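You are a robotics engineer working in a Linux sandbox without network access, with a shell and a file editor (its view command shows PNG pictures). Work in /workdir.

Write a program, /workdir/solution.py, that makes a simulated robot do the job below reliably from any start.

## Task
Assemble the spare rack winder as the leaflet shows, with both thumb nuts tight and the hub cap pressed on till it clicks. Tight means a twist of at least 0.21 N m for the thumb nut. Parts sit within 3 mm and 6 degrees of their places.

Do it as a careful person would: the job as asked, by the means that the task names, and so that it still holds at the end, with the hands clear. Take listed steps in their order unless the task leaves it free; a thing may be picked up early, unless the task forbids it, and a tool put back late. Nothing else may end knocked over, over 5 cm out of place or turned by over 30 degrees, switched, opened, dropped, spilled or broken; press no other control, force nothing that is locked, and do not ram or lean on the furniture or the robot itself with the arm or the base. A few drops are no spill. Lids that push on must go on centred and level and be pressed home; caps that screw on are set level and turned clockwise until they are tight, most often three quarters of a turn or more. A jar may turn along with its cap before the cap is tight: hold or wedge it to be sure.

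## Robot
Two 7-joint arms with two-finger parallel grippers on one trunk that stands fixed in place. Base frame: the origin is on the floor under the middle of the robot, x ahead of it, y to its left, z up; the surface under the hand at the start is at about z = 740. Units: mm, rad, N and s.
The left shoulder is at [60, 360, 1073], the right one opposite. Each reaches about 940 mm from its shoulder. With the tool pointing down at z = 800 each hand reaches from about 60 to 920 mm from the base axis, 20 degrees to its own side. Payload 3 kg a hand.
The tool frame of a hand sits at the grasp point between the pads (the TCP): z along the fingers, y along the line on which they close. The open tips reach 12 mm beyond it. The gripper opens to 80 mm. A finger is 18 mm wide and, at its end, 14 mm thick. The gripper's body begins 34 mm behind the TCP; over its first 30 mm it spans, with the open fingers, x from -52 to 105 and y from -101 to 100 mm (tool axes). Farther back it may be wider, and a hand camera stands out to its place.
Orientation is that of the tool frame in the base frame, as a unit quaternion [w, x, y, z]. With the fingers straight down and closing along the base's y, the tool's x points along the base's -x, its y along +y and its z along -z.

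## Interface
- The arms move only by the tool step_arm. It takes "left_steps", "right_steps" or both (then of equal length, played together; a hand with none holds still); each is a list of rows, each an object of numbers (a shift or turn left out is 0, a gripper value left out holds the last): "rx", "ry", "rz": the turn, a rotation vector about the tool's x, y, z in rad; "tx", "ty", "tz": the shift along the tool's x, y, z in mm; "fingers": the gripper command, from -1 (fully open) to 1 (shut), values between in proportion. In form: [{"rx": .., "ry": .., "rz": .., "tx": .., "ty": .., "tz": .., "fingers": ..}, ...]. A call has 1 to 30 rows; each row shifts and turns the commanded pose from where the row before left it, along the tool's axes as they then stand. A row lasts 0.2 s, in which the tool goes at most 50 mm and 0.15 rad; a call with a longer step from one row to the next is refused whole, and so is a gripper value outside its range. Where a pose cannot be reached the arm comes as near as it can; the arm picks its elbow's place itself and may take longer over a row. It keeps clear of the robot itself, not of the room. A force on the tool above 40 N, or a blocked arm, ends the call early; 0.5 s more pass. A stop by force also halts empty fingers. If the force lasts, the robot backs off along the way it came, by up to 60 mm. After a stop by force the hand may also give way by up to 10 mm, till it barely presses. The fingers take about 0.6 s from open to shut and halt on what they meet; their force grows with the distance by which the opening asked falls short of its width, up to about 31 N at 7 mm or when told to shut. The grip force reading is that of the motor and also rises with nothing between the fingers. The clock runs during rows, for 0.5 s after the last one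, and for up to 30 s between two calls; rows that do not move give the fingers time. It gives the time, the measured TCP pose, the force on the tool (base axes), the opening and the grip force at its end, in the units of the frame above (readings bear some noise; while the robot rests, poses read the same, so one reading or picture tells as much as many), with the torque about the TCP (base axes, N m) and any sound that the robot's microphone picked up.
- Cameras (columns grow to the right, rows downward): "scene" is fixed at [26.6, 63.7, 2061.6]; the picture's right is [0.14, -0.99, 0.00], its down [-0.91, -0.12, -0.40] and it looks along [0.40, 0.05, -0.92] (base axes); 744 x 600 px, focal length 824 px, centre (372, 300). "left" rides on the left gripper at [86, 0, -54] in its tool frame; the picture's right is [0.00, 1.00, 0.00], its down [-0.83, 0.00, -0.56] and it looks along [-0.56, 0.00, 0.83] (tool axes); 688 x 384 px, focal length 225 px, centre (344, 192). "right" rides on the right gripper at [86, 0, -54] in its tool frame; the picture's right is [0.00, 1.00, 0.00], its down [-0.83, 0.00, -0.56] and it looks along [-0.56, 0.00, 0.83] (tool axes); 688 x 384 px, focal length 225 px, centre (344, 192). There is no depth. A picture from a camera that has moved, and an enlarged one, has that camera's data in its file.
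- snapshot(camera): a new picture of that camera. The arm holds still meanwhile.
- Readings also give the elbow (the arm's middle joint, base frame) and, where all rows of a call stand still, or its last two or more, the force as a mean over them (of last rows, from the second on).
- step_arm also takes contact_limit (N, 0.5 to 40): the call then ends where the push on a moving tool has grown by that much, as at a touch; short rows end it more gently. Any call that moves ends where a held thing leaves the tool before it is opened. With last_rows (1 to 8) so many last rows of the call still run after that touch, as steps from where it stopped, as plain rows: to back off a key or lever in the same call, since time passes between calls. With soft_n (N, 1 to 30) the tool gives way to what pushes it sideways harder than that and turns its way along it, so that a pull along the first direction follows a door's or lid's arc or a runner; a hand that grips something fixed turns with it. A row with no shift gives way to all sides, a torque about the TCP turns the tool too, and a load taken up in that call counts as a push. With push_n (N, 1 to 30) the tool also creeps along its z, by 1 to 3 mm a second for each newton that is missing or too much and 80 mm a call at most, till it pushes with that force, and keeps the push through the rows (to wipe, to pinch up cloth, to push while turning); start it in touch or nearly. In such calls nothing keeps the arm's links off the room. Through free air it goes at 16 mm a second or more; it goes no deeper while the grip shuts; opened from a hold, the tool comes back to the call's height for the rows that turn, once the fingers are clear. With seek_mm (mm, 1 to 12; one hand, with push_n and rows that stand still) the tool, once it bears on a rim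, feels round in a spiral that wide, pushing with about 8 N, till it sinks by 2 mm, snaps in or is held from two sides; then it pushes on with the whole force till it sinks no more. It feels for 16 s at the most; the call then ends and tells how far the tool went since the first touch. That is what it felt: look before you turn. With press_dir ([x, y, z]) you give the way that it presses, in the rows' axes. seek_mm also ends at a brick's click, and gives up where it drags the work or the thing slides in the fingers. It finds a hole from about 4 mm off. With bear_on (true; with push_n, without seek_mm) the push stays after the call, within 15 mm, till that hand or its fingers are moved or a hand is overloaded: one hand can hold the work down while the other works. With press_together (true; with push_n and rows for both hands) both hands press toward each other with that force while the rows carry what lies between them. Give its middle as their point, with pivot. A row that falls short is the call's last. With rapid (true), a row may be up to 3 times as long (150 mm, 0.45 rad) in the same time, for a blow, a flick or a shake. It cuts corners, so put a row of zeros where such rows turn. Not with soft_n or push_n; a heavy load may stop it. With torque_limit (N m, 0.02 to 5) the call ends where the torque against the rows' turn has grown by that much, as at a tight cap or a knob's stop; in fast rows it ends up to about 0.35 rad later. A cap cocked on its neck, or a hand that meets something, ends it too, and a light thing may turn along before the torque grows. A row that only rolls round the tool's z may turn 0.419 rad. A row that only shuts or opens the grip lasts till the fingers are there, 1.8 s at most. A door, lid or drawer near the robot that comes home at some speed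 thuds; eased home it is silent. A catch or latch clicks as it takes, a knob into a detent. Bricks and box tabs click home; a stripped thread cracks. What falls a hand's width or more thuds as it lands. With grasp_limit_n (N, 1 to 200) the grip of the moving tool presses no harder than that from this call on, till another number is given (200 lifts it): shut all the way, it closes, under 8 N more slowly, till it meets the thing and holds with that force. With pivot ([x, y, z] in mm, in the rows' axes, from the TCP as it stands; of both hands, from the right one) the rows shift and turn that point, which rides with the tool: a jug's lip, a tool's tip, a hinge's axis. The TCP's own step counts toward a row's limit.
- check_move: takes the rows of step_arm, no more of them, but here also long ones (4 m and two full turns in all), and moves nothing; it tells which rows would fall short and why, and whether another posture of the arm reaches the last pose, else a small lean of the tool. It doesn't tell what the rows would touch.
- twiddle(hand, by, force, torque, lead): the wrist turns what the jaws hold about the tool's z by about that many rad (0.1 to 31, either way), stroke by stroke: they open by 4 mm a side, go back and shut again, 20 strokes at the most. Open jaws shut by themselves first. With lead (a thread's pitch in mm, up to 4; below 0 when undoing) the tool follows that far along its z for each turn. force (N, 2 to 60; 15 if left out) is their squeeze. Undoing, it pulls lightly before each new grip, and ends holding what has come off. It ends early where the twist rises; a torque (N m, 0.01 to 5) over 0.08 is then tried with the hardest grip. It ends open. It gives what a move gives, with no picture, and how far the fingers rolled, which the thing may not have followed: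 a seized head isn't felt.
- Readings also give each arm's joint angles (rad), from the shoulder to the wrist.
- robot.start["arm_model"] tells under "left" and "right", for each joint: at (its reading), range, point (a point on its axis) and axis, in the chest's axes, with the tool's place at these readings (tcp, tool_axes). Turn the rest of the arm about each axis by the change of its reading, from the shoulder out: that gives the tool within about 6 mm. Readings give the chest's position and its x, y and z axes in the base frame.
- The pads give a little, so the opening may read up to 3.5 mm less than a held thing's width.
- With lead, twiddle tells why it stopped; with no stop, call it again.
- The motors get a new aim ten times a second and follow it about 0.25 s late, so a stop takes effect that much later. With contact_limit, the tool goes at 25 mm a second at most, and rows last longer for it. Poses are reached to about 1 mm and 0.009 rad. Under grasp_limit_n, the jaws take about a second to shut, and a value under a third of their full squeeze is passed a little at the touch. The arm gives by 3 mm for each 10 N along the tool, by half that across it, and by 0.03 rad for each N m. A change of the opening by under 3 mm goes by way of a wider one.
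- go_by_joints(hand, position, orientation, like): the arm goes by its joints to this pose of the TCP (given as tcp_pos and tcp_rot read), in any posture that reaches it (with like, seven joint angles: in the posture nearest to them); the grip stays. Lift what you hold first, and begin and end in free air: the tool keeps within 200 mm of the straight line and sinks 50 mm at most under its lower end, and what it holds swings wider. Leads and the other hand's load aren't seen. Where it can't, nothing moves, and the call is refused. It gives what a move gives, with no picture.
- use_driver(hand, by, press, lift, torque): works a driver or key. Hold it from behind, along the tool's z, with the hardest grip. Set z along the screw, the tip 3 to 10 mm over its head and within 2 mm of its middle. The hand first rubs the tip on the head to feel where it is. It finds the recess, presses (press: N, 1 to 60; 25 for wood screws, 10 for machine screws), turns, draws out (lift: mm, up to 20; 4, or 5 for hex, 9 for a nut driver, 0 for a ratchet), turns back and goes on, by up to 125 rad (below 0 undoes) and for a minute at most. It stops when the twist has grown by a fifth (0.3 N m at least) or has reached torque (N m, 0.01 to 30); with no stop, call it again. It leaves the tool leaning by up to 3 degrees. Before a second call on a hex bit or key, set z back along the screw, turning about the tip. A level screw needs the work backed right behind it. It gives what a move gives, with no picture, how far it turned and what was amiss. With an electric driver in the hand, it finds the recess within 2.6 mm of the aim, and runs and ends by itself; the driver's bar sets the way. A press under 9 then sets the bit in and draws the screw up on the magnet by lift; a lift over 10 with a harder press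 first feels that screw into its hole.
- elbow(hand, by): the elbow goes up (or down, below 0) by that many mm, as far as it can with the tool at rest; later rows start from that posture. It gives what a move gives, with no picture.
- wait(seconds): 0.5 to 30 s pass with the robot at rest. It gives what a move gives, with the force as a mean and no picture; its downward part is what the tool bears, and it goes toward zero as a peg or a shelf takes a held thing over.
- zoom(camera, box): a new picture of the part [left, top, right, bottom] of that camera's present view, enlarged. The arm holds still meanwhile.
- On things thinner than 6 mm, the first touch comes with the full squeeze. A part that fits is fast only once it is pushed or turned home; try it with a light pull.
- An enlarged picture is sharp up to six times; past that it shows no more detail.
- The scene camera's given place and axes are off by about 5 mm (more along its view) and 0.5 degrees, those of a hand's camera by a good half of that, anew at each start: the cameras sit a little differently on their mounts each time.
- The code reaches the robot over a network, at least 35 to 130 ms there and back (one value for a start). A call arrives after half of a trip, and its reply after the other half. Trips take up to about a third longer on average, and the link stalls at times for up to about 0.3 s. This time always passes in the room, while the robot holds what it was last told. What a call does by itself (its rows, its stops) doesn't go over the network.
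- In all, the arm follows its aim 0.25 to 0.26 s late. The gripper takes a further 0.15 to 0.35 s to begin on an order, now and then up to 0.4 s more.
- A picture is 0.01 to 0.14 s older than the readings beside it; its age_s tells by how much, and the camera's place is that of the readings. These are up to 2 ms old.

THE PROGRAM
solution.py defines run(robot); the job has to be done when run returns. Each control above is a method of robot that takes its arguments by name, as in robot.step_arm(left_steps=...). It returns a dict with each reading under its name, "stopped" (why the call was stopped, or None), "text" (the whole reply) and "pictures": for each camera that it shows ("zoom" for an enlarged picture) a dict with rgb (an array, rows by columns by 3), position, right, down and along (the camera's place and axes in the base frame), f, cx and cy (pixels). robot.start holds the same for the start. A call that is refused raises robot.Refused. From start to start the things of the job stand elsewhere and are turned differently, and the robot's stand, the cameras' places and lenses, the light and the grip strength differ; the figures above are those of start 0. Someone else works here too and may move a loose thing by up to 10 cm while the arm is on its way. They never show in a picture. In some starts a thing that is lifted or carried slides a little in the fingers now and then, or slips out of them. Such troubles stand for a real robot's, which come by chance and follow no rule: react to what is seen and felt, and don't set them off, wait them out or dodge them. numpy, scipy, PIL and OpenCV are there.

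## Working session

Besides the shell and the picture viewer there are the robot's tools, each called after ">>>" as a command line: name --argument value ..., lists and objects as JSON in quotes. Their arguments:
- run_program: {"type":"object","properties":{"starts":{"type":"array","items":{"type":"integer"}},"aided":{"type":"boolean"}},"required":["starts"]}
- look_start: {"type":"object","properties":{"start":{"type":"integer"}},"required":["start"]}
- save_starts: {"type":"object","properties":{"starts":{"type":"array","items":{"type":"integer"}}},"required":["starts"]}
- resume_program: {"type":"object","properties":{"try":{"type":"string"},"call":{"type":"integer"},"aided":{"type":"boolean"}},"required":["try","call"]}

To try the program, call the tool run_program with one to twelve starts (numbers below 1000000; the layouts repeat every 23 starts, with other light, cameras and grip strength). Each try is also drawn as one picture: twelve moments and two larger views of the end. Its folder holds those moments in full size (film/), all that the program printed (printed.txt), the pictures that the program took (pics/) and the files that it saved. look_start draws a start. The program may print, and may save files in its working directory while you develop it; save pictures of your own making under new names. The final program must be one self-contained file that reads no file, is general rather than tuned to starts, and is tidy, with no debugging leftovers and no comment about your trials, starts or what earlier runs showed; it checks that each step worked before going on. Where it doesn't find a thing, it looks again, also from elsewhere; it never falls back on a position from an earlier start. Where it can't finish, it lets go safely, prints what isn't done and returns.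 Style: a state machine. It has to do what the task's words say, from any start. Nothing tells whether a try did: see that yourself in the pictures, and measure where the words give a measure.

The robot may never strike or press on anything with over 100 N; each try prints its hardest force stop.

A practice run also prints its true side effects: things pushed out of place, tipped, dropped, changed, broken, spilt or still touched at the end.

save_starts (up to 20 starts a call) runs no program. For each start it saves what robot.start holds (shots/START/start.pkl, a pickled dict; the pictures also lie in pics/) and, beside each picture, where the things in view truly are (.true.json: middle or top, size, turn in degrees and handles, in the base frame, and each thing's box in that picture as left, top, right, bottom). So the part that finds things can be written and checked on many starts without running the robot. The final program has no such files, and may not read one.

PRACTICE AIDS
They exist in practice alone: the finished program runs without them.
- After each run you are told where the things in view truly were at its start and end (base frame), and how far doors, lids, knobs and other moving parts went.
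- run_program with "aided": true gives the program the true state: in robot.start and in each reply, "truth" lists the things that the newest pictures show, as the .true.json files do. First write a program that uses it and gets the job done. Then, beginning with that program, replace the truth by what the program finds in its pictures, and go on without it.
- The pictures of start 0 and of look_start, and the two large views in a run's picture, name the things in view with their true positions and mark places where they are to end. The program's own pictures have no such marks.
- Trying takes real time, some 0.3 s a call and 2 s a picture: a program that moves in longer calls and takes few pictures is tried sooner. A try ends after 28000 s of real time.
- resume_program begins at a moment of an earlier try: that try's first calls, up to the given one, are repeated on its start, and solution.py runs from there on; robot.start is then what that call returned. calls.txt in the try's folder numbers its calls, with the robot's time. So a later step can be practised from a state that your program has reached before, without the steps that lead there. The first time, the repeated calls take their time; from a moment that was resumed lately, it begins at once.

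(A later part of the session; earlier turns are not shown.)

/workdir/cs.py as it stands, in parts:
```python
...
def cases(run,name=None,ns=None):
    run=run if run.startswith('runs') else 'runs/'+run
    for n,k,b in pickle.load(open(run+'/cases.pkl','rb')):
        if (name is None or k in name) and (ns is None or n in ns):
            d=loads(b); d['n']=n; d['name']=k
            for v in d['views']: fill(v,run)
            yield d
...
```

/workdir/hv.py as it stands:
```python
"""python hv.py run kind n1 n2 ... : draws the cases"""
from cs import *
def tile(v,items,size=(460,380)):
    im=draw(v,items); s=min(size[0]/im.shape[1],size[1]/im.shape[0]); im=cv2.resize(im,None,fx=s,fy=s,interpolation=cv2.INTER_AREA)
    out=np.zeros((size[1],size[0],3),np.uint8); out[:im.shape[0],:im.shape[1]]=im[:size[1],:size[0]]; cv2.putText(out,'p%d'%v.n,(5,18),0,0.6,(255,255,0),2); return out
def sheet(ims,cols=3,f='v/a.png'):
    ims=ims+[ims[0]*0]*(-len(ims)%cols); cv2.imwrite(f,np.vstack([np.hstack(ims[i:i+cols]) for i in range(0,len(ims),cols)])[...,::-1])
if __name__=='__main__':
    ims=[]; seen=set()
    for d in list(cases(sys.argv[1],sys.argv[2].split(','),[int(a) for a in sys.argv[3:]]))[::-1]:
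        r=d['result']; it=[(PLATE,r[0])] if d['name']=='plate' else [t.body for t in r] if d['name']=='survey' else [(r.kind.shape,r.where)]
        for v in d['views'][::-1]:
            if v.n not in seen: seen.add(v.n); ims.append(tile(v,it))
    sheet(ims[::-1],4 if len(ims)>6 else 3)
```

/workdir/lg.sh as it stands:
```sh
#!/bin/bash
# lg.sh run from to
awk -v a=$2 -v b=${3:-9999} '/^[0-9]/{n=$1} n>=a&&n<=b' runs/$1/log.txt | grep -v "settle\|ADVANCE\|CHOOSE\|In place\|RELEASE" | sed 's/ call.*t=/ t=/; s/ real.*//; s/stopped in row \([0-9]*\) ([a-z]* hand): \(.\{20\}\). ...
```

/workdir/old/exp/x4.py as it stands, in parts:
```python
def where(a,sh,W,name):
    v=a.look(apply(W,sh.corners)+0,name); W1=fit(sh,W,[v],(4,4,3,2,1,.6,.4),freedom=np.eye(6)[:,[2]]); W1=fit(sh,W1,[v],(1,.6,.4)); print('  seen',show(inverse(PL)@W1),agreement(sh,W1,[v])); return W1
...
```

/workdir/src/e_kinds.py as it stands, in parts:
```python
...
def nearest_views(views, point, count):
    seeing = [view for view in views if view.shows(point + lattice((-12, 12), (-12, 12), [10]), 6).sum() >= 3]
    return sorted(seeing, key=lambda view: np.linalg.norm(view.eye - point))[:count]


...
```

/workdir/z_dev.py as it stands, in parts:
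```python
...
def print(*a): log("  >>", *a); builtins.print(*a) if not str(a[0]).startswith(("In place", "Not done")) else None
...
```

View /workdir/v/a.png

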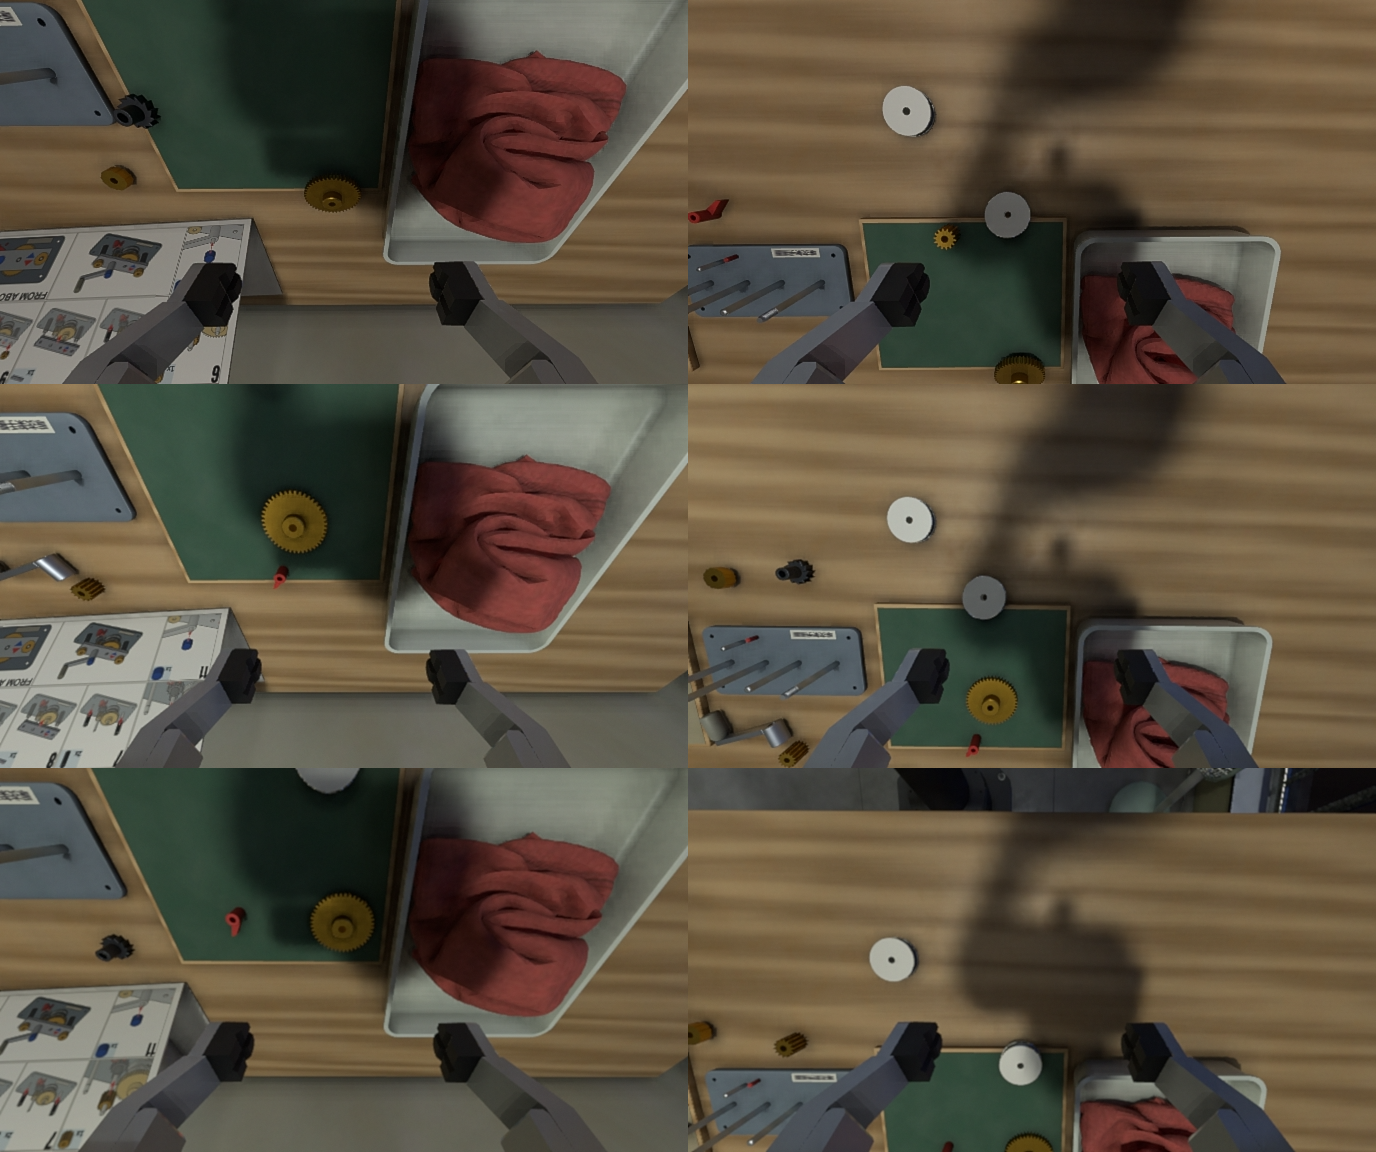

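```bash
cd /workdir && W=200 ./lg.sh 020_start6 12 32; echo -----; W=200 ./lg.sh 020_start7 3 28
```

```text
12 CHECK [ratchet wheel on the shaft] t=162
 plate p77 moved [-0.3 0.9] yaw -90.14 m0.74
 mounted p76 [25. 0. 8.1] t[-0. -0.] y28.7 L0.45
15 INSPECT [pawl on the pin] t=164
 examine p81 pawl [816.3 119. 739.9] t[-0.3 0.8] y121.6 off 0.7 L1.30
16 PLAN [pawl on the pin] t=172
 grasp left c25 lean24 op30 h0 [814. 117. 763.] tilt24 tw-75 st671
17 GRASP [pawl on the pin] t=172
 loose p84 [-0.6 0.3] L1.27
18 CARRY [pawl on the pin] t=190
 held p92 d [-0.3 -0.2 0.3] r [ 0.3 2.5 -0.2] L1.21 op13.2
 placing c42 [635. 71. 781.] tilt21 tw-122 st500 part [637.1 70.9 756. ] t[-0. -0.] y69.9
19 ALIGN [pawl on the pin] t=198
 >> align: the pawl is no longer in the fingers
20 RECOVER [pawl on the pin] t=198
 >> The pawl has slipped out of the fingers.
 stop: r1 the held thing left [634.6 71.6 865.1] [-1.2 0. 0.9]
 >> recover: the left arm was stopped: stopped in row 1 (left hand): the held thing left the tool; the commanded pose is now the measured one
21 RECOVER [pawl on the pin] t=200
23 SURVEY [pawl on the pin] t=203
 found 11s plate [ 764 -139] t3 1.12, gear [483 408] t3 1.13, drum [794 453] t2 1.20, drum [687 446] t3 1.31, cap [818 37] t1 1.09, nut [ 584 -217] t4 1.23, nut [516 82] t2 1.26, gear [649 293] t5 1.0
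25 SURVEY [pawl on the pin] t=246
 found 20s plate [ 763 -140] t2 1.10, gear [483 408] t3 1.16, drum [794 453] t2 1.22, drum [687 446] t3 1.29, cap [818 37] t1 1.06, nut [516 82] t3 1.26, nut [ 584 -216] t2 1.23, gear [649 292] t6 1.0
27 INSPECT [pawl on the pin] t=296
 examine p153 pawl [667.9 121.6 755.2] t91 y37.1 off 0.8 L0.74
28 PLAN [pawl on the pin] t=325
 >> plan: there is no way to take the pawl
29 RECOVER [pawl on the pin] t=325
31 INSPECT [pawl on the pin] t=338
 examine p161 pawl [667.6 121.6 755.8] t90 y37.3 off 0.8 L0.74
32 PLAN [pawl on the pin] t=345
 >> plan: there is no way to take the pawl
-----
3 SURVEY [ratchet wheel on the shaft] t=55
 found 16s plate [ 813 -189] t3 1.14, gear [919 382] t6 1.18, drum [750 252] t3 1.27, drum [587 320] t1 1.29, cap [ 760 -204] t13 1.16, nut [776 -70] t1 1.23, nut [675 -77] t2 1.27, gear [604 155] t9 
5 INSPECT [ratchet wheel on the shaft] t=100
 examine p53 ratchet wheel [581.4 21.3 740.4] t[-0.2 -0.1] y11.3 off 1.2 L1.06
6 PLAN [ratchet wheel on the shaft] t=124
 grasp left c5 lean0 op32 h0 [581. 21. 764.] tilt0 tw-38 st542
7 GRASP [ratchet wheel on the shaft] t=139
 loose p57 [ 0.1 -0.4] L0.01
 >> The ratchet wheel does not show under the hand.
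8 INSPECT [ratchet wheel on the shaft] t=145
 examine p61 ratchet wheel [587.2 16.5 760.6] t90 y-91.3 off 11.1 L0.01
 >> The ratchet wheel is not where it seemed to be.
9 SURVEY [ratchet wheel on the shaft] t=150
 found 17s plate [ 813 -190] t2 1.12, gear [919 382] t5 1.18, drum [751 252] t4 1.29, drum [587 320] t0 1.27, cap [ 760 -204] t14 1.17, nut [775 -71] t2 1.20, nut [674 -77] t2 1.28, gear [604 154] t10
11 INSPECT [ratchet wheel on the shaft] t=193
 examine p90 ratchet wheel [560.8 114.2 740.2] t[ 0.1 -0.4] y12.6 off 0.4 L0.96
12 PLAN [ratchet wheel on the shaft] t=218
 grasp left c5 lean0 op32 h0 [561. 114. 764.] tilt0 tw-6 st479
13 GRASP [ratchet wheel on the shaft] t=232
 loose p94 [ 0.4 -0.5] L0.92
14 CARRY [ratchet wheel on the shaft] t=243
 held p99 d [-1.5 0.2 0.9] r [ -0.4 0.1 -22.2] L0.92 op14.5
 placing c12 [718. 46. 820.] tilt0 tw-11 st641 part [718. 45.6 795.3] t[ 0. -0.] y30.1
15 ALIGN [ratchet wheel on the shaft] t=249
 held p102 d [0.1 0.1 0. ] r [-0.2 0.2 0.1] L0.86 op14.5
 plate p103 moved [ 0.3 -0.6] yaw -89.95 m0.79
16 INSERT [ratchet wheel on the shaft] t=253
 at [25.8 0.3 55.6] t[ 0.2 -0.2] y119.8 F [ 0.1 0.8 -0.4]
18 CHECK [ratchet wheel on the shaft] t=259
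 plate p110 moved [-0.2 0.2] yaw -90.01 m0.74
 mounted p109 [25. 0. 8.4] t[-0. 0.1] y-1.8 L0.40
 mounted p112 [25. 0.1 8.4] t[0. 0.1] y-1.3 L0.39
 mounted p114 [25.1 0.1 8.5] t[0.1 0.1] y-0.6 L0.43
21 INSPECT [pawl on the pin] t=272
 examine p118 pawl [839.1 191.8 746.9] t88 y176.2 off 1.1 L1.23
22 PLAN [pawl on the pin] t=280
 >> plan: there is no way to take the pawl
23 RECOVER [pawl on the pin] t=280
25 INSPECT [pawl on the pin] t=293
 examine p126 pawl [839.6 191.8 746.3] t90 y176.5 off 1.2 L1.24
26 PLAN [pawl on the pin] t=301
 >> plan: there is no way to take the pawl
27 RECOVER [pawl on the pin] t=301
```

```bash
cd /workdir && grep -n "cover plate on" runs/020_start22/log.txt | head -1; W=170 ./lg.sh 020_start22 96 135
```

```text
231:98 CHOOSE [cover plate on the sleeves] call 298 t=634 real 1268
96 CHECK [pawl on the pin] t=632
 plate p298 moved [-0.2 -0.2] yaw -89.85 m0.79
 mounted p297 [ 50. -30. 8.6] t[-0. 0.] y160.0 L0.75
99 INSPECT [cover plate on the sleeves] t=634
 examine p303 cover plate [ 713.5 -189.9 756.5] t[-0.2 -0.3] y-89.8 off 1.3 L1.12
100 PLAN [cover plate on the sleeves] t=647
 grasp right c19 lean12 op60 h1 [ 713. -179. 766.] tilt12 tw26 st610
101 GRASP [cover plate on the sleeves] t=647
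 loose p306 [-0.3 0.3] L1.08
102 CARRY [cover plate on the sleeves] t=661
 held p310 d [ 0.4 -0.1 -0.4] r [ 0. -0.5 0.1] L1.10 op43.9
 placing c3 [617. 81. 805.] tilt12 tw4 st655 part [617.4 70.1 795.3] t[0. 0.] y-89.8
103 ALIGN [cover plate on the sleeves] t=667
 held p313 d [-0. -0. -0.] r [-0.2 0. 0. ] L1.11 op43.9
 plate p314 moved [0. 0.] yaw -89.85 m0.00
104 RELOCATE [cover plate on the sleeves] t=667
 plate p317 moved [0.8 0.2] yaw -89.91 m0.12
 plate p317 moved [0. 0.] yaw -89.92 m0.13
105 RELOCATE [cover plate on the sleeves] t=675
 plate p321 moved [ 0.4 -0.2] yaw -89.68 m0.35
 plate p321 moved [0.1 0. ] yaw -89.81 m0.42
106 CARRY [cover plate on the sleeves] t=681
 held p324 d [ 0. -0.2 0. ] r [0.2 0.1 0.2] L1.05 op43.9
 placing c2 [618. 81. 805.] tilt12 tw4 st654 part [618. 69.9 795.3] t[ 0. -0.] y-89.8
107 ALIGN [cover plate on the sleeves] t=687
 held p327 d [-0. 0.2 -0. ] r [-0.3 -0.1 -0.2] L1.12 op43.9
 plate p328 moved [0. 0.] yaw -89.81 m0.00
108 RELOCATE [cover plate on the sleeves] t=687
 plate p331 moved [-0.4 0.8] yaw -90.03 m0.10
 plate p331 moved [-0. 0.] yaw -90.02 m0.11
109 RELOCATE [cover plate on the sleeves] t=694
 plate p335 moved [-0.1 -0.1] yaw -89.90 m0.34
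 plate p335 moved [0.1 0. ] yaw -89.92 m0.40
110 CARRY [cover plate on the sleeves] t=700
 held p338 d [ 0. -0.2 -0. ] r [0.3 0.1 0.2] L1.05 op43.9
 placing c2 [618. 81. 805.] tilt12 tw4 st655 part [617.9 69.8 795.3] t[ 0. -0.] y-89.9
111 ALIGN [cover plate on the sleeves] t=706
 held p341 d [0.1 0.2 0.1] r [-0.3 -0.2 -0.2] L1.12 op43.9
 plate p342 moved [0. 0.] yaw -89.92 m0.00
112 RELOCATE [cover plate on the sleeves] t=706
 plate p345 moved [-0.1 0.5] yaw -90.00 m0.11
 plate p345 moved [0. 0.] yaw -90.00 m0.12
113 RELOCATE [cover plate on the sleeves] t=713
 plate p349 moved [0.1 0.2] yaw -89.77 m0.33
 plate p349 moved [0.1 0.1] yaw -89.84 m0.40
114 CARRY [cover plate on the sleeves] t=719
 held p352 d [-0.1 -0.2 -0.1] r [0.3 0.1 0.2] L1.05 op43.9
 placing c2 [618. 81. 805.] tilt12 tw4 st655 part [618.1 70.1 795.3] t[ 0. -0.] y-89.8
115 ALIGN [cover plate on the sleeves] t=726
 held p355 d [-0. 0.2 0. ] r [-0.3 -0.1 -0.2] L1.12 op43.9
 plate p356 moved [-5.9 -5. ] yaw -89.36 m0.83
116 INSERT [cover plate on the sleeves] t=731
 stop: r6 the force on the too [611.5 77.1 845.1] [-0.3 0.3 0.3]
 held p361 d [ 1. -0.1 -3.2] r [ 0.2 15.4 -0.2] L1.13 op44.0
 plate p362 moved [0. 0.] yaw -89.36 m0.00
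 held p364 d [ 0.1 0. -0.1] r [ 0.1 0.5 -0. ] L1.14 op44.0
 plate p365 moved [0. 0.] yaw -89.36 m0.00
 >> The cover plate did not go on.
 at [ -2.6 1.1 111.2] t[-15.7 -0.2] y0.4 F [ 0.6 0.5 -2. ]
117 ALIGN [cover plate on the sleeves] t=755
 held p367 d [-0.1 -0. 0. ] r [-0. -0.1 0. ] L1.15 op44.0
 plate p368 moved [0. 0.] yaw -89.36 m0.00
118 RELOCATE [cover plate on the sleeves] t=755
 plate p371 moved [111.8 -15.9] yaw -81.66 m0.09
 plate p371 moved [ 1.7 -5. ] yaw -80.78 m0.13
119 RELOCATE [cover plate on the sleeves] t=762
 plate p375 moved [ 1. -0.4] yaw -88.73 m0.09
 plate p375 moved [4.1 5.1] yaw -89.63 m0.26
120 RELOCATE [cover plate on the sleeves] t=769
 plate p379 moved [6. 4.5] yaw -89.82 m0.26
 plate p379 moved [-0. 0.] yaw -89.86 m0.32
121 CARRY [cover plate on the sleeves] t=775
 held p382 d [ 0. -0.1 0.2] r [0.5 0. 0.1] L1.03 op44.0
 placing c15 [618. 79. 816.] tilt3 tw8 st617 part [618.1 69.7 806.1] t[ 0. -0.] y-89.9
122 ALIGN [cover plate on the sleeves] t=782
 held p385 d [ 0.3 0.1 -0.4] r [-0.4 -0.3 -0.1] L1.01 op44.0
 plate p386 moved [0. 0.] yaw -89.86 m0.00
123 RELOCATE [cover plate on the sleeves] t=782
 plate p389 moved [-0.2 -0.7] yaw -90.10 m0.07
 plate p389 moved [6.9 0.1] yaw -89.91 m0.11
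124 RELOCATE [cover plate on the sleeves] t=790
 plate p393 moved [-0. 0.1] yaw -89.93 m0.17
 plate p393 moved [-0.1 0. ] yaw -89.89 m0.21
125 RELOCATE [cover plate on the sleeves] t=796
 plate p397 moved [-0. 0.2] yaw -90.00 m0.23
 plate p397 moved [ 0. -0.] yaw -90.00 m0.30
126 CARRY [cover plate on the sleeves] t=802
 held p400 d [ 0.1 -0. 0.1] r [ 0.1 0.1 -0.1] L0.94 op44.0
 placing c15 [618. 79. 816.] tilt3 tw7 st617 part [618.1 69.8 806.4] t[ 0. -0.] y-90.0
127 ALIGN [cover plate on the sleeves] t=809
 held p403 d [ 0.1 0. -0.1] r [-0.1 -0.2 0.1] L1.02 op44.0
 plate p404 moved [0. 0.] yaw -90.00 m0.00
128 RELOCATE [cover plate on the sleeves] t=809
 plate p407 moved [-0.6 -0.8] yaw -89.81 m0.07
 plate p407 moved [ 0.1 -0.1] yaw -89.93 m0.08
129 RELOCATE [cover plate on the sleeves] t=817
 plate p411 moved [-0.5 -0.3] yaw -89.93 m0.16
 plate p411 moved [-0. 0.] yaw -89.91 m0.19
130 RELOCATE [cover plate on the sleeves] t=823
 plate p415 moved [-0.4 -0.5] yaw -89.94 m0.22
 plate p415 moved [-0. -0.] yaw -89.89 m0.29
131 RELOCATE [cover plate on the sleeves] t=829
 plate p419 moved [ 0.2 -0.2] yaw -90.09 m0.41
 plate p419 moved [ 0. -0.] yaw -90.14 m0.56
132 CARRY [cover plate on the sleeves] t=836
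 held p422 d [-0.1 0.1 0.2] r [ 0.2 0.1 -0.1] L0.92 op44.0
 placing c15 [618. 79. 815.] tilt3 tw7 st617 part [618.4 69.6 806.3] t[ 0. -0.] y-90.1
133 ALIGN [cover plate on the sleeves] t=842
 held p425 d [ 0.2 -0.1 -0.2] r [-0.1 -0.1 0.1] L1.01 op44.0
 plate p426 moved [0. 0.] yaw -90.14 m0.00
134 RELOCATE [cover plate on the sleeves] t=842
 plate p429 moved [-0.7 -0.2] yaw -89.59 m0.08
 plate p429 moved [-0.2 0. ] yaw -89.36 m0.08
135 RELOCATE [cover plate on the sleeves] t=850
 plate p433 moved [-0.6 0.1] yaw -90.01 m0.16
 plate p433 moved [-0. -0.] yaw -89.99 m0.19
```

```bash
cd /workdir && export OMP_NUM_THREADS=1 && python hv.py 020_start22 plate 103 104 105 115 122 131
```

```text
(no output)
```

View /workdir/v/a.png

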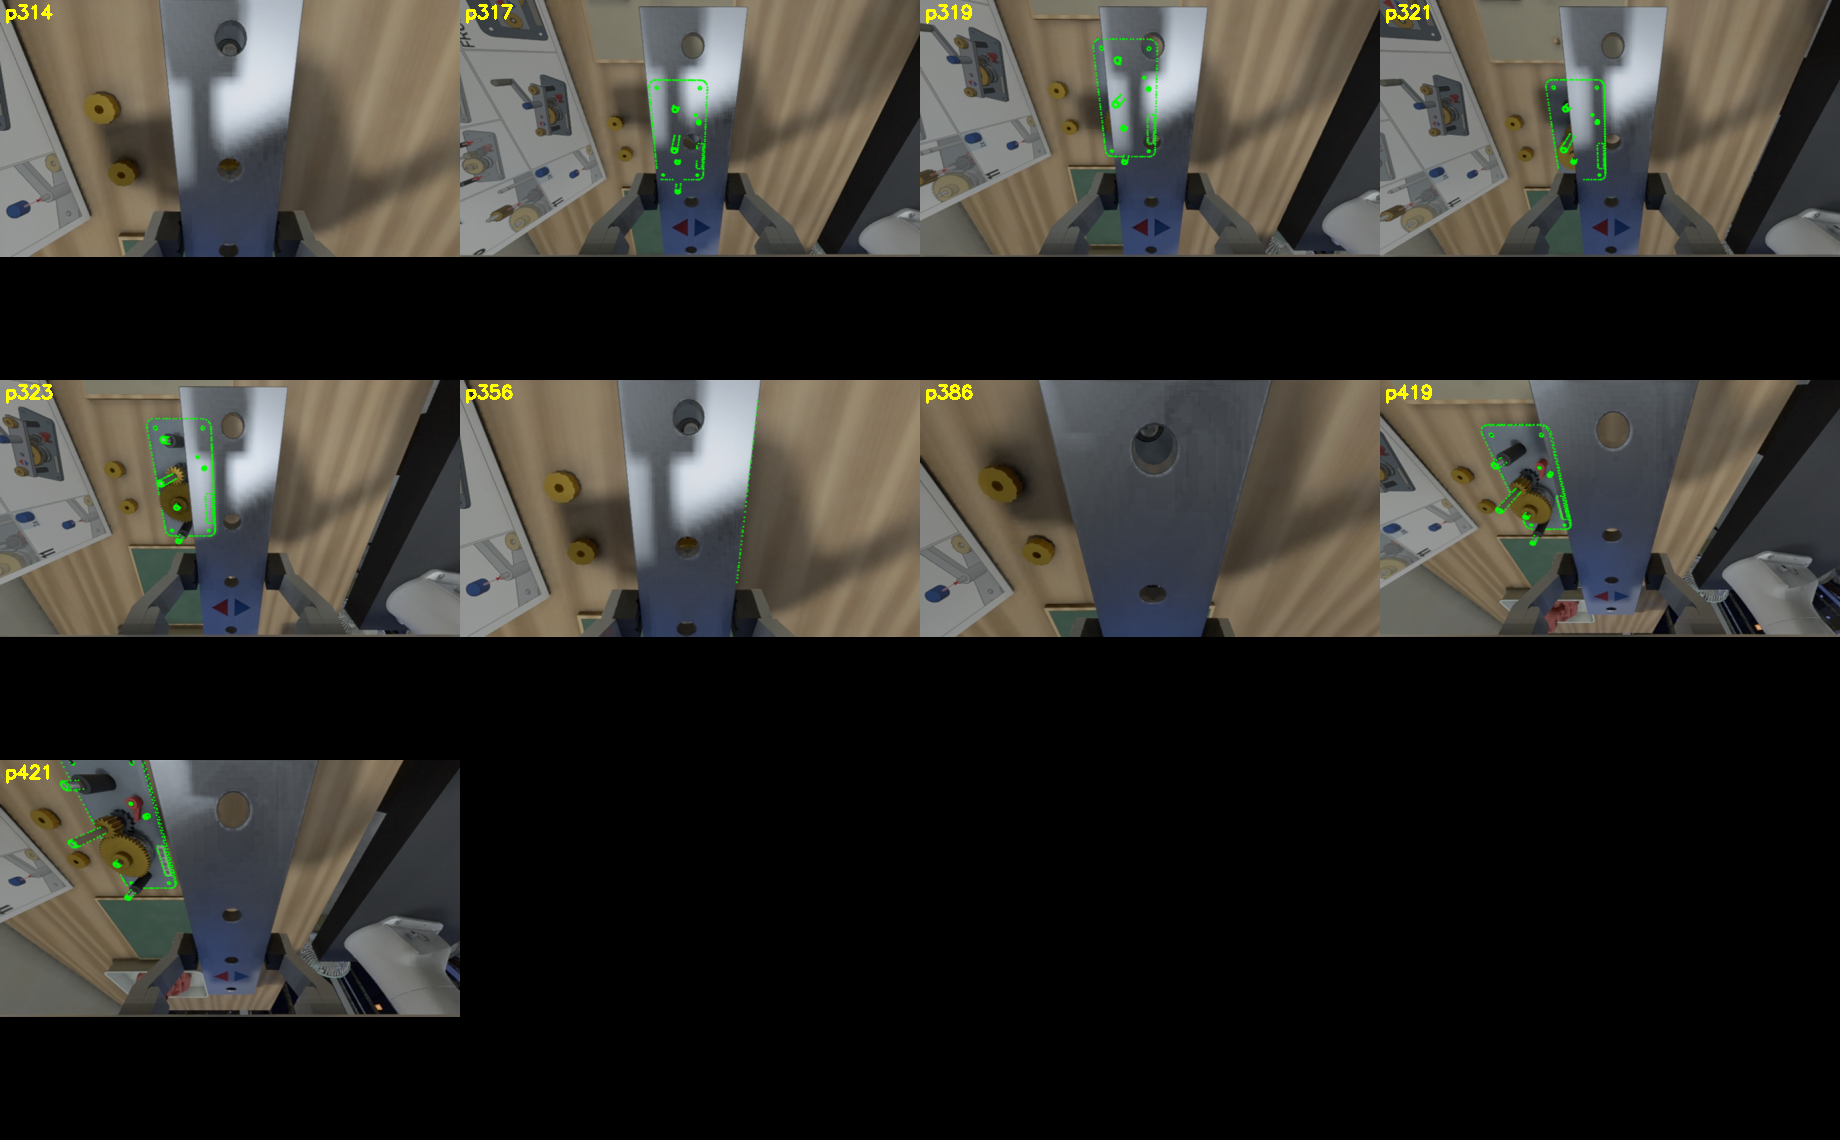

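```bash
cd /workdir && export OMP_NUM_THREADS=1 && W=200 ./lg.sh 020_start12 40 82 | head -80; grep -n "hub cap on" runs/020_start14/log.txt | head -3; cat > t.py <<'E'
from hv import *
ims=[]
for r,name in [('020_start6','pawl'),('020_start7','pawl'),('020_start12','large gear'),('020_start14','hub cap')]:
    ds_=[d for d in cases(r,['examine']) if d['kind'].name==name]
    d=ds_[1 if r=='020_start6' else 0]; print(r,d['n'],d['result'].where[:3,3],d['result'].where[:3,2],d['result'].where[:3,0])
    ims+=[tile(v,[(d['kind'].shape,d['result'].where)]) for v in d['views'][:2]]
    sv=[s for s in cases(r,['survey']) if s['n']<d['n']][-1]
    v=nearest_views(sv['views'],d['result'].centre,1)[0]
    ims.append(tile(v,[d['result'].body]))
    v=nearest_views(sv['views'],d['result'].centre,3)[-1]
    ims.append(tile(v,[d['result'].body]))
sheet(ims,4)
E
python t.py
```

```text
40 INSPECT [wire drum on the axle] t=314
 examine p153 wire drum [785.9 321.7 749.3] t[-0.1 0.3] y3.9 off 0.2 L1.11
41 PLAN [wire drum on the axle] t=320
 grasp left c9 lean-12 op70 h0 [785. 323. 765.] tilt12 tw-29 st633
42 GRASP [wire drum on the axle] t=320
 loose p156 [0.2 0.3] L1.06
43 CARRY [wire drum on the axle] t=336
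 held p162 d [-0.5 0. 0.3] r [ 0.1 -0.4 0.1] L1.08 op53.2
 placing c10 [718. 141. 811.] tilt12 tw-32 st596 part [717.6 140.7 794.7] t[-0. 0.] y-14.8
44 ALIGN [wire drum on the axle] t=341
 held p165 d [-0.3 0. 0.2] r [-0.2 -0.1 0. ] L1.03 op53.2
 plate p166 moved [0.3 0.1] yaw -89.91 m0.73
45 INSERT [wire drum on the axle] t=346
 at [-19.6 0.5 54.7] t[-0.3 -0.2] y75.2 F [-1.3 -2.8 -0.4]
47 CHECK [wire drum on the axle] t=350
 plate p174 moved [-0.3 -0.2] yaw -89.95 m0.78
 mounted p173 [-20. -0. 22.8] t[-0. 0.] y-0.8 L0.67
50 INSPECT [large gear on the axle] t=352
 examine p178 large gear [881.1 455.7 745.4] t[9.2 0. ] y8.2 off 0.5 L0.92
51 PLAN [large gear on the axle] t=360
 >> plan: there is no way to take the large gear
52 RECOVER [large gear on the axle] t=360
54 INSPECT [large gear on the axle] t=374
 examine p186 large gear [880.8 455.7 745.3] t[ 9.5 -0.2] y8.1 off 0.2 L0.89
55 PLAN [large gear on the axle] t=380
 >> plan: there is no way to take the large gear
56 RECOVER [large gear on the axle] t=380
58 INSPECT [large gear on the axle] t=394
 examine p194 large gear [881. 455.8 745.2] t[ 9.2 -0. ] y16.5 off 0.1 L0.93
59 PLAN [large gear on the axle] t=401
 >> plan: there is no way to take the large gear
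60 RECOVER [large gear on the axle] t=401
62 INSPECT [large gear on the axle] t=414
 examine p202 large gear [881.1 455.9 745. ] t[ 9.2 -0.4] y24.7 off 0.3 L0.91
63 PLAN [large gear on the axle] t=421
 >> plan: there is no way to take the large gear
64 RECOVER [large gear on the axle] t=421
66 INSPECT [large gear on the axle] t=435
 examine p210 large gear [881. 455.5 745.3] t[9.2 0.1] y32.9 off 0.4 L0.93
67 PLAN [large gear on the axle] t=441
 >> plan: there is no way to take the large gear
68 RECOVER [large gear on the axle] t=441
70 INSPECT [large gear on the axle] t=455
 examine p218 large gear [881. 455.7 745.5] t[ 9.1 -0. ] y49.3 off 0.2 L0.93
71 PLAN [large gear on the axle] t=461
 grasp left c106 lean-24 op80 h1 [879. 456. 759.] tilt15 tw38 st697
72 GRASP [large gear on the axle] t=461
 loose p221 [-0.3 -0. ] L0.55
 stop: r8 the force on the too [878.9 455.2 769.1] [-0.3 0.9 -0.6]
 >> The fingers did not close on the large gear.
73 INSPECT [large gear on the axle] t=484
 examine p228 large gear [880.6 455.2 745.8] t[9.4 0.1] y57.6 off 0.6 L0.93
74 PLAN [large gear on the axle] t=491
 grasp left c115 lean24 op80 h1 [879. 454. 759.] tilt15 tw-125 st698
75 GRASP [large gear on the axle] t=491
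 loose p232 [0.5 0.2] L0.46
 >> The large gear does not show under the hand.
76 INSPECT [large gear on the axle] t=506
 examine p237 large gear [880.8 455.3 745.8] t[9.1 0. ] y57.5 off 0.2 L0.95
77 PLAN [large gear on the axle] t=517
 grasp left c115 lean24 op80 h1 [879. 454. 759.] tilt15 tw-126 st697
78 GRASP [large gear on the axle] t=517
 loose p241 [0.6 0.1] L0.47
 >> The fingers did not close on the large gear.
79 INSPECT [large gear on the axle] t=541
 examine p250 large gear [881.2 454.8 745.7] t[8.8 0.2] y57.2 off 0.6 L0.93
80 PLAN [large gear on the axle] t=552
 grasp left c156 lean-24 op80 h1 [880. 455. 759.] tilt15 tw39 st696
81 GRASP [large gear on the axle] t=552
 loose p253 [-0.2 -0.1] L0.57
 >> The fingers did not close on the large gear.
82 INSPECT [large gear on the axle] t=578
 examine p262 large gear [881.2 454.3 745.2] t[9.3 0.1] y57.5 off 0.7 L0.93
438:161 CHOOSE [hub cap on the shaft] call 674 t=1182 real 2521
439:162 INSPECT [hub cap on the shaft] call 674 t=1182 real 2521
441:163 PLAN [hub cap on the shaft] call 679 t=1197 real 2538
020_start6 27 [667.9  121.61 755.24] [-0.61  0.8  -0.02] [ 0.79  0.59 -0.18]
020_start7 21 [839.07 191.77 746.92] [-0.07 -1.    0.04] [-0.99  0.07 -0.15]
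020_start12 50 [881.07 455.72 745.44] [0.16 0.   0.99] [ 0.98  0.14 -0.16]
020_start14 162 [822.13 -12.16 740.87] [-0.02 -0.01  1.  ] [ 0.98 -0.22  0.01]
```

View /workdir/v/a.png

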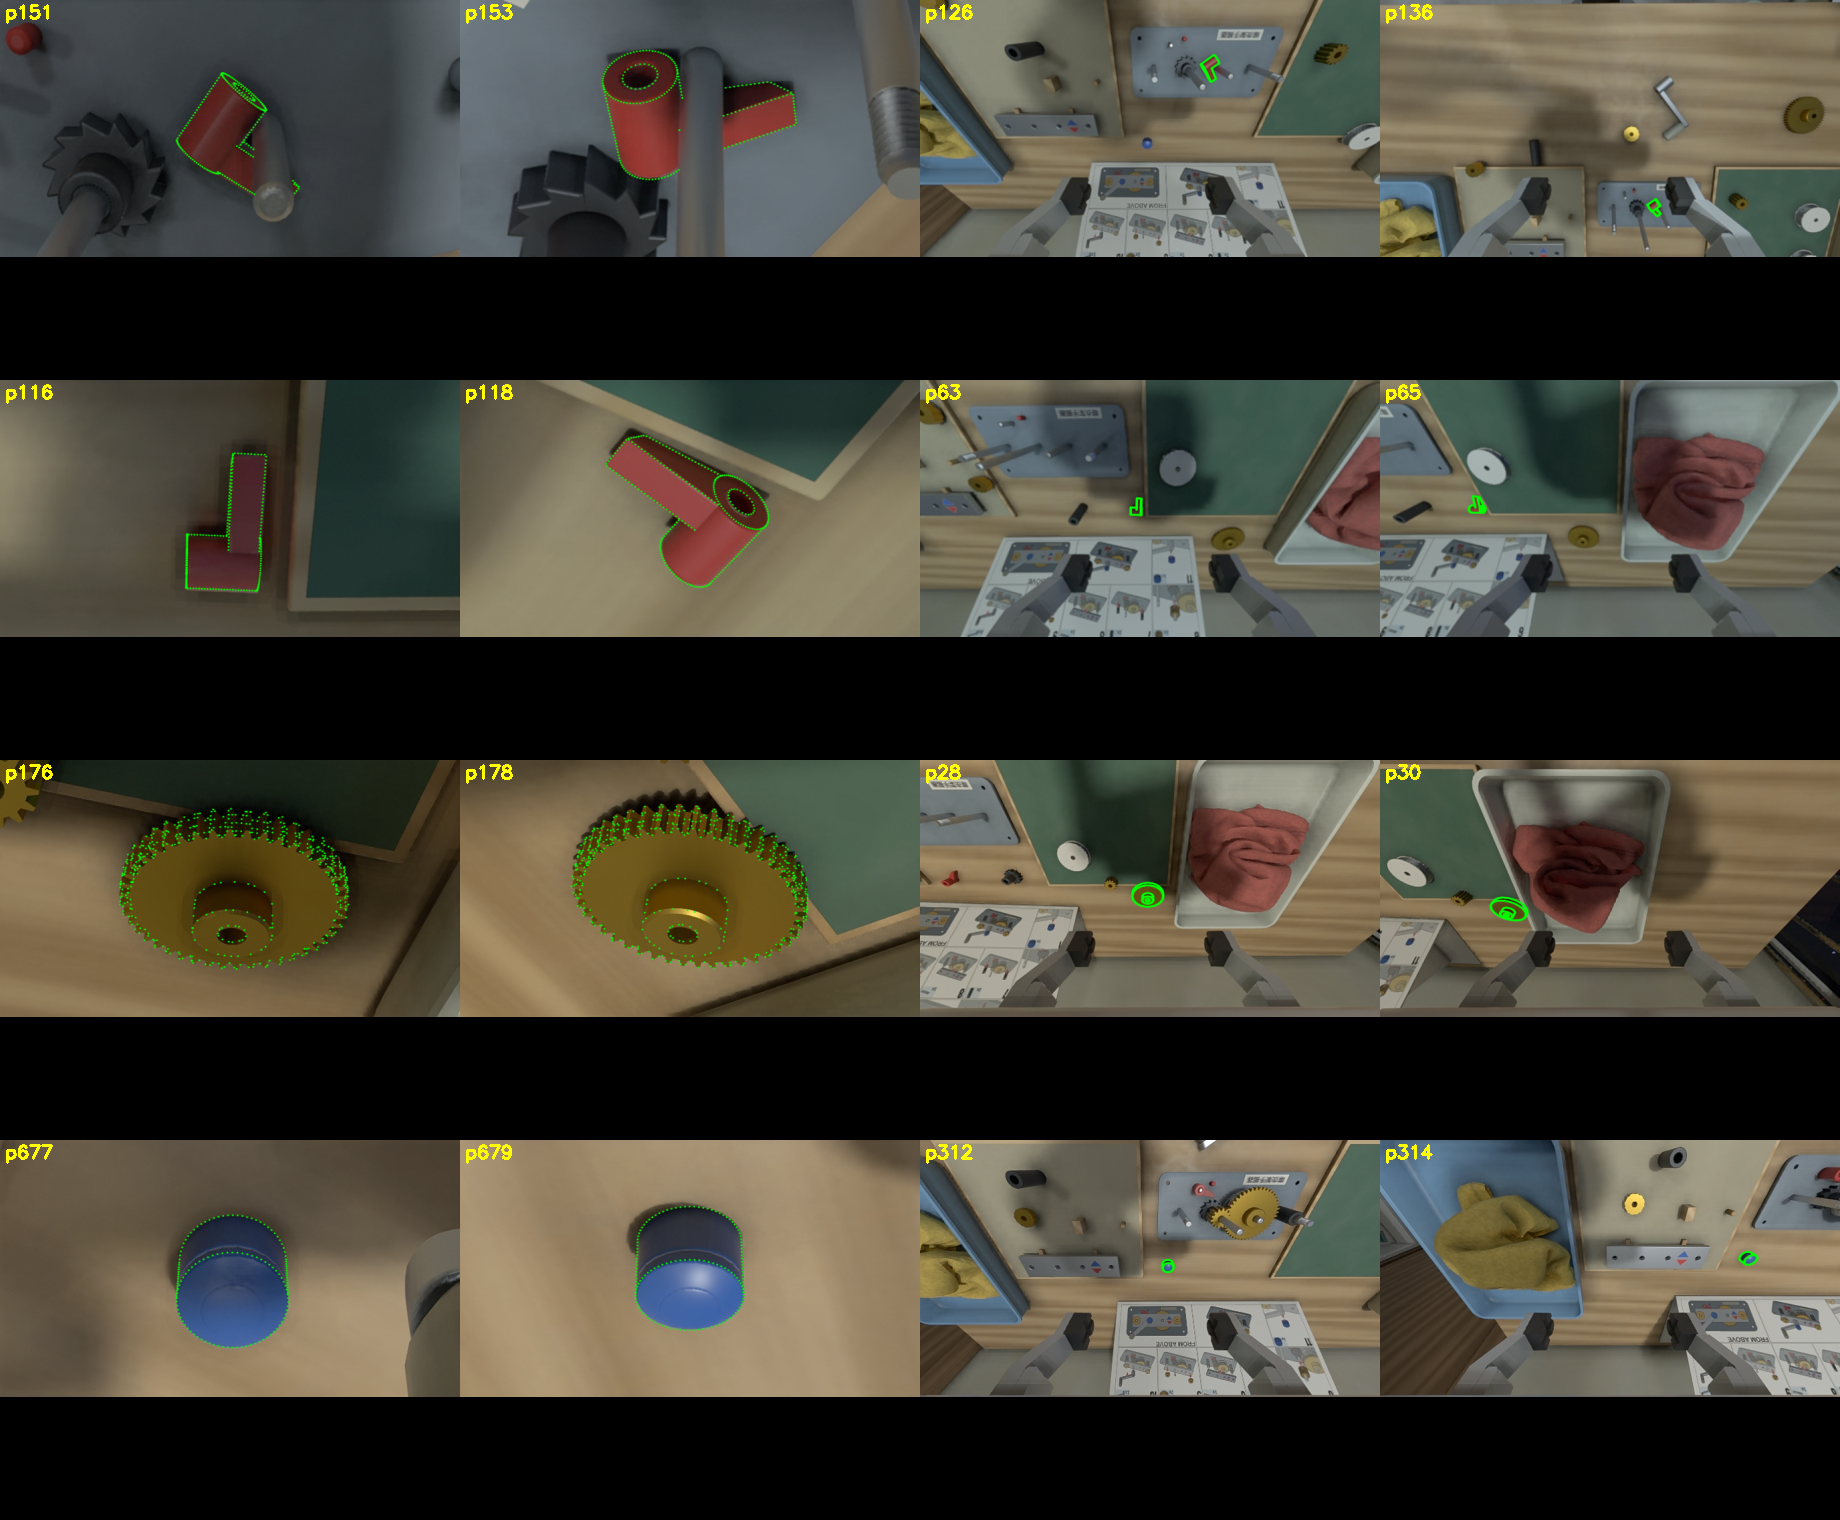

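```bash
cd /workdir && for s in 1 19 21; do echo "=== $s"; n=$(grep -m1 "INSPECT \[crank" runs/020_start$s/log.txt | cut -d' ' -f1); W=150 ./lg.sh 020_start$s $n $((n+22)) | cut -c1-150; done
```

```text
=== 1
128 INSPECT [crank handle on the shaft] t=937
 examine p575 crank handle [ 769.4 -171.2 762.1] t99 y146.6 off 1.1 L0.78
129 PLAN [crank handle on the shaft] t=943
 grasp right c40 lean-48 op24 h3 [ 744. -123. 763.] tilt44 tw74 st607
130 GRASP [crank handle on the shaft] t=943
 loose p579 [0.5 0.1] L1.08
131 CARRY [crank handle on the shaft] t=967
 held p585 d [-1. -0. -0.1] r [-0.2 -0.2 -0. ] L1.14 op7.7
 placing c90 [447. -27. 788.] tilt0 tw64 st428 part [458.9 -64. 750.1] t90 y150.0
132 SET_DOWN [crank handle on the shaft] t=976
 held p588 d [ 0.2 -0. -0.3] r [ 0.1 0.3 -0. ] L1.09 op7.7
 stop: r5 the force on the too [446.8 -26.6 788.2] [ 0.9 -0.4 -0.7]
133 INSPECT [crank handle on the shaft] t=983
 examine p595 crank handle [460. -65.7 750. ] t90 y139.3 off 27.4 L0.96
134 PLAN [crank handle on the shaft] t=988
 grasp right c61 lean-48 op34 h1 [435. 28. 756.] tilt42 tw-42 st624
135 GRASP [crank handle on the shaft] t=988
 loose p598 [-0.1 0.2] L1.11
136 CARRY [crank handle on the shaft] t=1014
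 held p603 d [ 0.1 0. -0. ] r [0.1 0.4 0.1] L1.17 op16.9
 placing c42 [596. -85. 858.] tilt48 tw98 st653 part [616.7 -7.3 803.3] t[ 0. -0.] y-110.7
137 ALIGN [crank handle on the shaft] t=1028
 held p607 d [-2.5 -0.2 2.3] r [-0.3 -3.7 -0.8] L0.62 op16.9
 plate p608 moved [ 0.1 -0.3] yaw -90.38 m0.68
138 INSERT [crank handle on the shaft] t=1033
 stop: r9 the held thing left [595.3 -84. 865.8] [0.5 0.1 1. ]
 >> insert: the crank handle is no longer in the fingers
 at [24.1 -0.5 70.7] t[-0. -0.] y-19.9 F [0.5 0.1 1. ]
139 RECOVER [crank handle on the shaft] t=1035
 >> The crank handle has slipped out of the fingers.
140 SURVEY [crank handle on the shaft] t=1038
 found 4s cap [ 577 -346] t3 1.20, handle [516 -54] t89 0.91 MISSING []
142 INSPECT [crank handle on the shaft] t=1081
 examine p642 crank handle [ 497.2 -103.6 750.7] t91 y27.0 off 0.3 L0.87
143 PLAN [crank handle on the shaft] t=1092
 grasp left c90 lean60 op36 h2 [493. -95. 756.] tilt31 tw25 st479
144 GRASP [crank handle on the shaft] t=1092
 loose p645 [-0.5 0.9] L0.84
145 CARRY [crank handle on the shaft] t=1117
 held p653 d [ 1. 0.1 -0.2] r [0.5 0.3 0.8] L0.77 op19.4
 placing c15 [612. -11. 829.] tilt60 tw-46 st563 part [616.9 -7.6 819.4] t[-0. 0.] y-50.4
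146 ALIGN [crank handle on the shaft] t=1129
 held p657 d [-2.1 0.7 1.7] r [-0.8 -0.1 -0.7] L1.04 op19.4
 plate p658 moved [0. 0.2] yaw -90.59 m0.80
147 INSERT [crank handle on the shaft] t=1135
 at [24.9 0.6 77.2] t[-0.9 -0.7] y39.9 F [ 3.7 -2. 0.5]
149 CHECK [crank handle on the shaft] t=1142
 plate p667 moved [0.1 0.1] yaw -90.61 m0.84
 mounted p666 [25. -0. 63.6] t[0.1 0.1] y48.6 L0.93
150 ADJUST [crank handle on the shaft] t=1147
=== 19
131 INSPECT [crank handle on the shaft] t=938
 examine p567 crank handle [ 598.6 -132.6 749.1] t[0. 0.1] y-32.0 off 0.3 L0.89
132 PLAN [crank handle on the shaft] t=950
 grasp right c0 lean0 op36 h0 [ 599. -133. 780.] tilt0 tw80 st503
133 GRASP [crank handle on the shaft] t=950
 loose p570 [0.9 0.2] L0.81
134 CARRY [crank handle on the shaft] t=973
 held p575 d [ 0.5 -0.4 0.2] r [ 0.5 0.2 -0.9] L0.72 op19.2
 placing c1 [611. 48. 833.] tilt1 tw46 st601 part [611.5 47.5 803.3] t[-0. -0.] y-51.3
135 ALIGN [crank handle on the shaft] t=978
 held p578 d [ 1. -0.3 -0.6] r [0.3 0.2 0.3] L0.72 op19.2
 plate p579 moved [0.4 0.4] yaw -91.27 m0.76
136 INSERT [crank handle on the shaft] t=984
 stop: r3 the force on the too [610.7 49.5 873.7] [ 0.8 -0.3 0.2]
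 held p583 d [ 0.3 -0.1 -0.2] r [0.1 0.3 0.2] L0.75 op19.2
 plate p584 moved [-0.2 -0.3] yaw -91.27 m0.75
 stop: r3 it sank and bears ag [611.7 48.2 832.8] [0.6 0.5 0.5]
 held p586 d [ 1.2 0.4 -0.8] r [-0.6 0.1 -0. ] L0.52 op19.2
 plate p587 moved [ 0.4 -0.2] yaw -91.12 m0.79
 >> The crank handle did not go on.
 at [ 27. 1.9 113.7] t[-0.4 -0.6] y40.0 F [-0.5 -0.4 -1.3]
137 ALIGN [crank handle on the shaft] t=1000
 held p589 d [-1.3 -0.3 0.8] r [ 0.6 -0.4 -0.1] L0.76 op19.2
 plate p590 moved [0.1 0.3] yaw -91.21 m0.75
138 INSERT [crank handle on the shaft] t=1005
 at [26.2 1.2 64.8] t[ 0.1 -1. ] y40.1 F [ 3.8 -1.1 -1. ]
140 CHECK [crank handle on the shaft] t=1010
 plate p597 moved [-0.3 -0.1] yaw -91.24 m0.86
 mounted p596 [25. -0. 63.3] t[0. 0.1] y39.8 L0.62
143 INSPECT [hub cap on the shaft] t=1013
 examine p601 hub cap [ 530.9 -169.3 749.9] t86 y-167.9 off 2.9 L1.20
144 PLAN [hub cap on the shaft] t=1020
 grasp right c33 lean-42 op37 h0 [ 518. -169. 756.] tilt44 tw104 st363
145 GRASP [hub cap on the shaft] t=1020
 loose p605 [0.2 0.4] L1.10
146 CARRY [hub cap on the shaft] t=1041
 held p610 d [ 2.3 -0.2 -1.9] r [-0.1 1.7 -0. ] L1.19 op19.4
 placing c33 [432. 1. 757.] tilt30 tw98 st528 part [432.9 1. 742.5] t[-13.8 0.2] y-179.3
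147 SET_DOWN [hub cap on the shaft] t=1050
 held p614 d [-1.3 -0.1 0.8] r [-0.1 -1.9 -0. ] L1.14 op19.4
 stop: r5 the force on the too [432.7 1.9 757.1] [ 0.5 -0.4 -0.4]
148 INSPECT [hub cap on the shaft] t=1057
 examine p622 hub cap [428.2 2.3 740. ] t[-0.5 -1. ] y-177.3 off 3.4 L1.17
149 PLAN [hub cap on the shaft] t=1063
 grasp right c2 lean0 op37 h0 [428. 2. 755.] tilt0 tw26 st440
150 GRASP [hub cap on the shaft] t=1063
 loose p625 [ 0.3 -0.1] L1.25
151 CARRY [hub cap on the shaft] t=1074
 held p629 d [-0.3 -0.3 0.2] r [ 0.2 -0.8 -0.1] L1.15 op19.9
 placing c0 [612. 48. 849.] tilt1 tw29 st599 part [611.9 47.7 834. ] t[0. 0.] y178.8
152 ALIGN [hub cap on the shaft] t=1079
 held p632 d [ 0.5 -0. -0.3] r [0. 0.2 0.1] L1.21 op19.9
 plate p633 moved [ 0.1 -0.4] yaw -91.24 m0.81
153 INSERT [hub cap on the shaft] t=1084
 at [25.1 0.1 96.7] t[0.1 0. ] y-89.7 F [-1.7 2.4 0.2]
=== 21
133 INSPECT [crank handle on the shaft] t=961
 examine p535 crank handle [ 845.5 -120. 759.2] t89 y125.0 off 1.5 L0.95
134 PLAN [crank handle on the shaft] t=970
 grasp right c105 lean-108 op36 h2 [ 851. -116. 765.] tilt19 tw-26 st691
135 GRASP [crank handle on the shaft] t=970
 loose p538 [0.8 0.7] L0.86
136 CARRY [crank handle on the shaft] t=985
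 held p543 d [-0. -0.3 -0.1] r [-0.5 0.8 -0.1] L0.86 op19.2
 placing c94 [511. -43. 764.] tilt18 tw-17 st427 part [507.8 -48.8 759.5] t91 y150.5
137 SET_DOWN [crank handle on the shaft] t=994
 held p546 d [-0.2 0. 0.1] r [ 0.3 -0.2 -0.2] L0.82 op19.2
138 INSPECT [crank handle on the shaft] t=1000
 examine p553 crank handle [509.3 -49. 749.5] t89 y150.3 off 5.6 L0.95
139 PLAN [crank handle on the shaft] t=1006
 grasp right c60 lean-48 op34 h1 [467. 38. 756.] tilt41 tw-32 st647
140 GRASP [crank handle on the shaft] t=1006
 loose p556 [ 0. -0.5] L1.18
141 CARRY [crank handle on the shaft] t=1028
 held p561 d [-0.7 -0.5 -0.5] r [0.3 0.6 0.2] L1.18 op16.9
 placing c44 [660. -59. 856.] tilt48 tw71 st646 part [716.5 -1.2 803.3] t[-0. 0.] y-140.7
142 ALIGN [crank handle on the shaft] t=1042
 held p565 d [-0.8 -0.1 0.1] r [ 1.2 -3.4 0.5] L0.80 op16.7
 plate p566 moved [-0.1 0.5] yaw -90.42 m0.74
143 INSERT [crank handle on the shaft] t=1046
 stop: r4 the force on the too [661.1 -58. 894.2] [0.5 0. 3.3]
 held p569 d [-3.4 -1. 0.5] r [ 0.4 -0.7 -1. ] L0.76 op16.8
 plate p570 moved [-0. -0.2] yaw -90.33 m0.76
 >> The crank handle did not go on.
 at [ 21.4 -1.7 111.1] t[ 1.2 -0.1] y-49.6 F [0.7 0.4 0.2]
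144 ALIGN [crank handle on the shaft] t=1052
 held p572 d [0.8 1.3 2.1] r [-1.7 0.5 0.2] L0.78 op16.7
 plate p573 moved [0. 0.3] yaw -90.39 m0.77
145 INSERT [crank handle on the shaft] t=1057
 at [25.5 0.5 64.8] t[0.2 0.8] y-49.9 F [-0.1 0.4 -1.5]
147 CHECK [crank handle on the shaft] t=1063
 plate p581 moved [ 0.1 -0.3] yaw -90.70 m0.87
 mounted p580 [25. -0. 64.] t[ 0.1 -0.1] y-46.4 L0.89
148 ADJUST [crank handle on the shaft] t=1067
150 CHECK [crank handle on the shaft] t=1088
 plate p592 moved [-0.5 0.1] yaw -90.62 m0.83
 mounted p591 [25. 0. 62.4] t[0.1 0.2] y39.7 L0.52
153 INSPECT [hub cap on the shaft] t=1091
 examine p596 hub cap [ 763.1 -178.4 749.1] t[-0.6 -0.3] y8.9 off 0.3 L1.26
154 PLAN [hub cap on the shaft] t=1096
 grasp right c2 lean0 op37 h0 [ 763. -178. 765.] tilt0 tw-28 st645
155 GRASP [hub cap on the shaft] t=1096
 loose p599 [0.9 0.2] L1.25
 stop: r7 the force on the too [ 764.1 -180.1 769.4] [-0.3 0.1 0.8]
 >> The fingers did not close on the hub cap.
```

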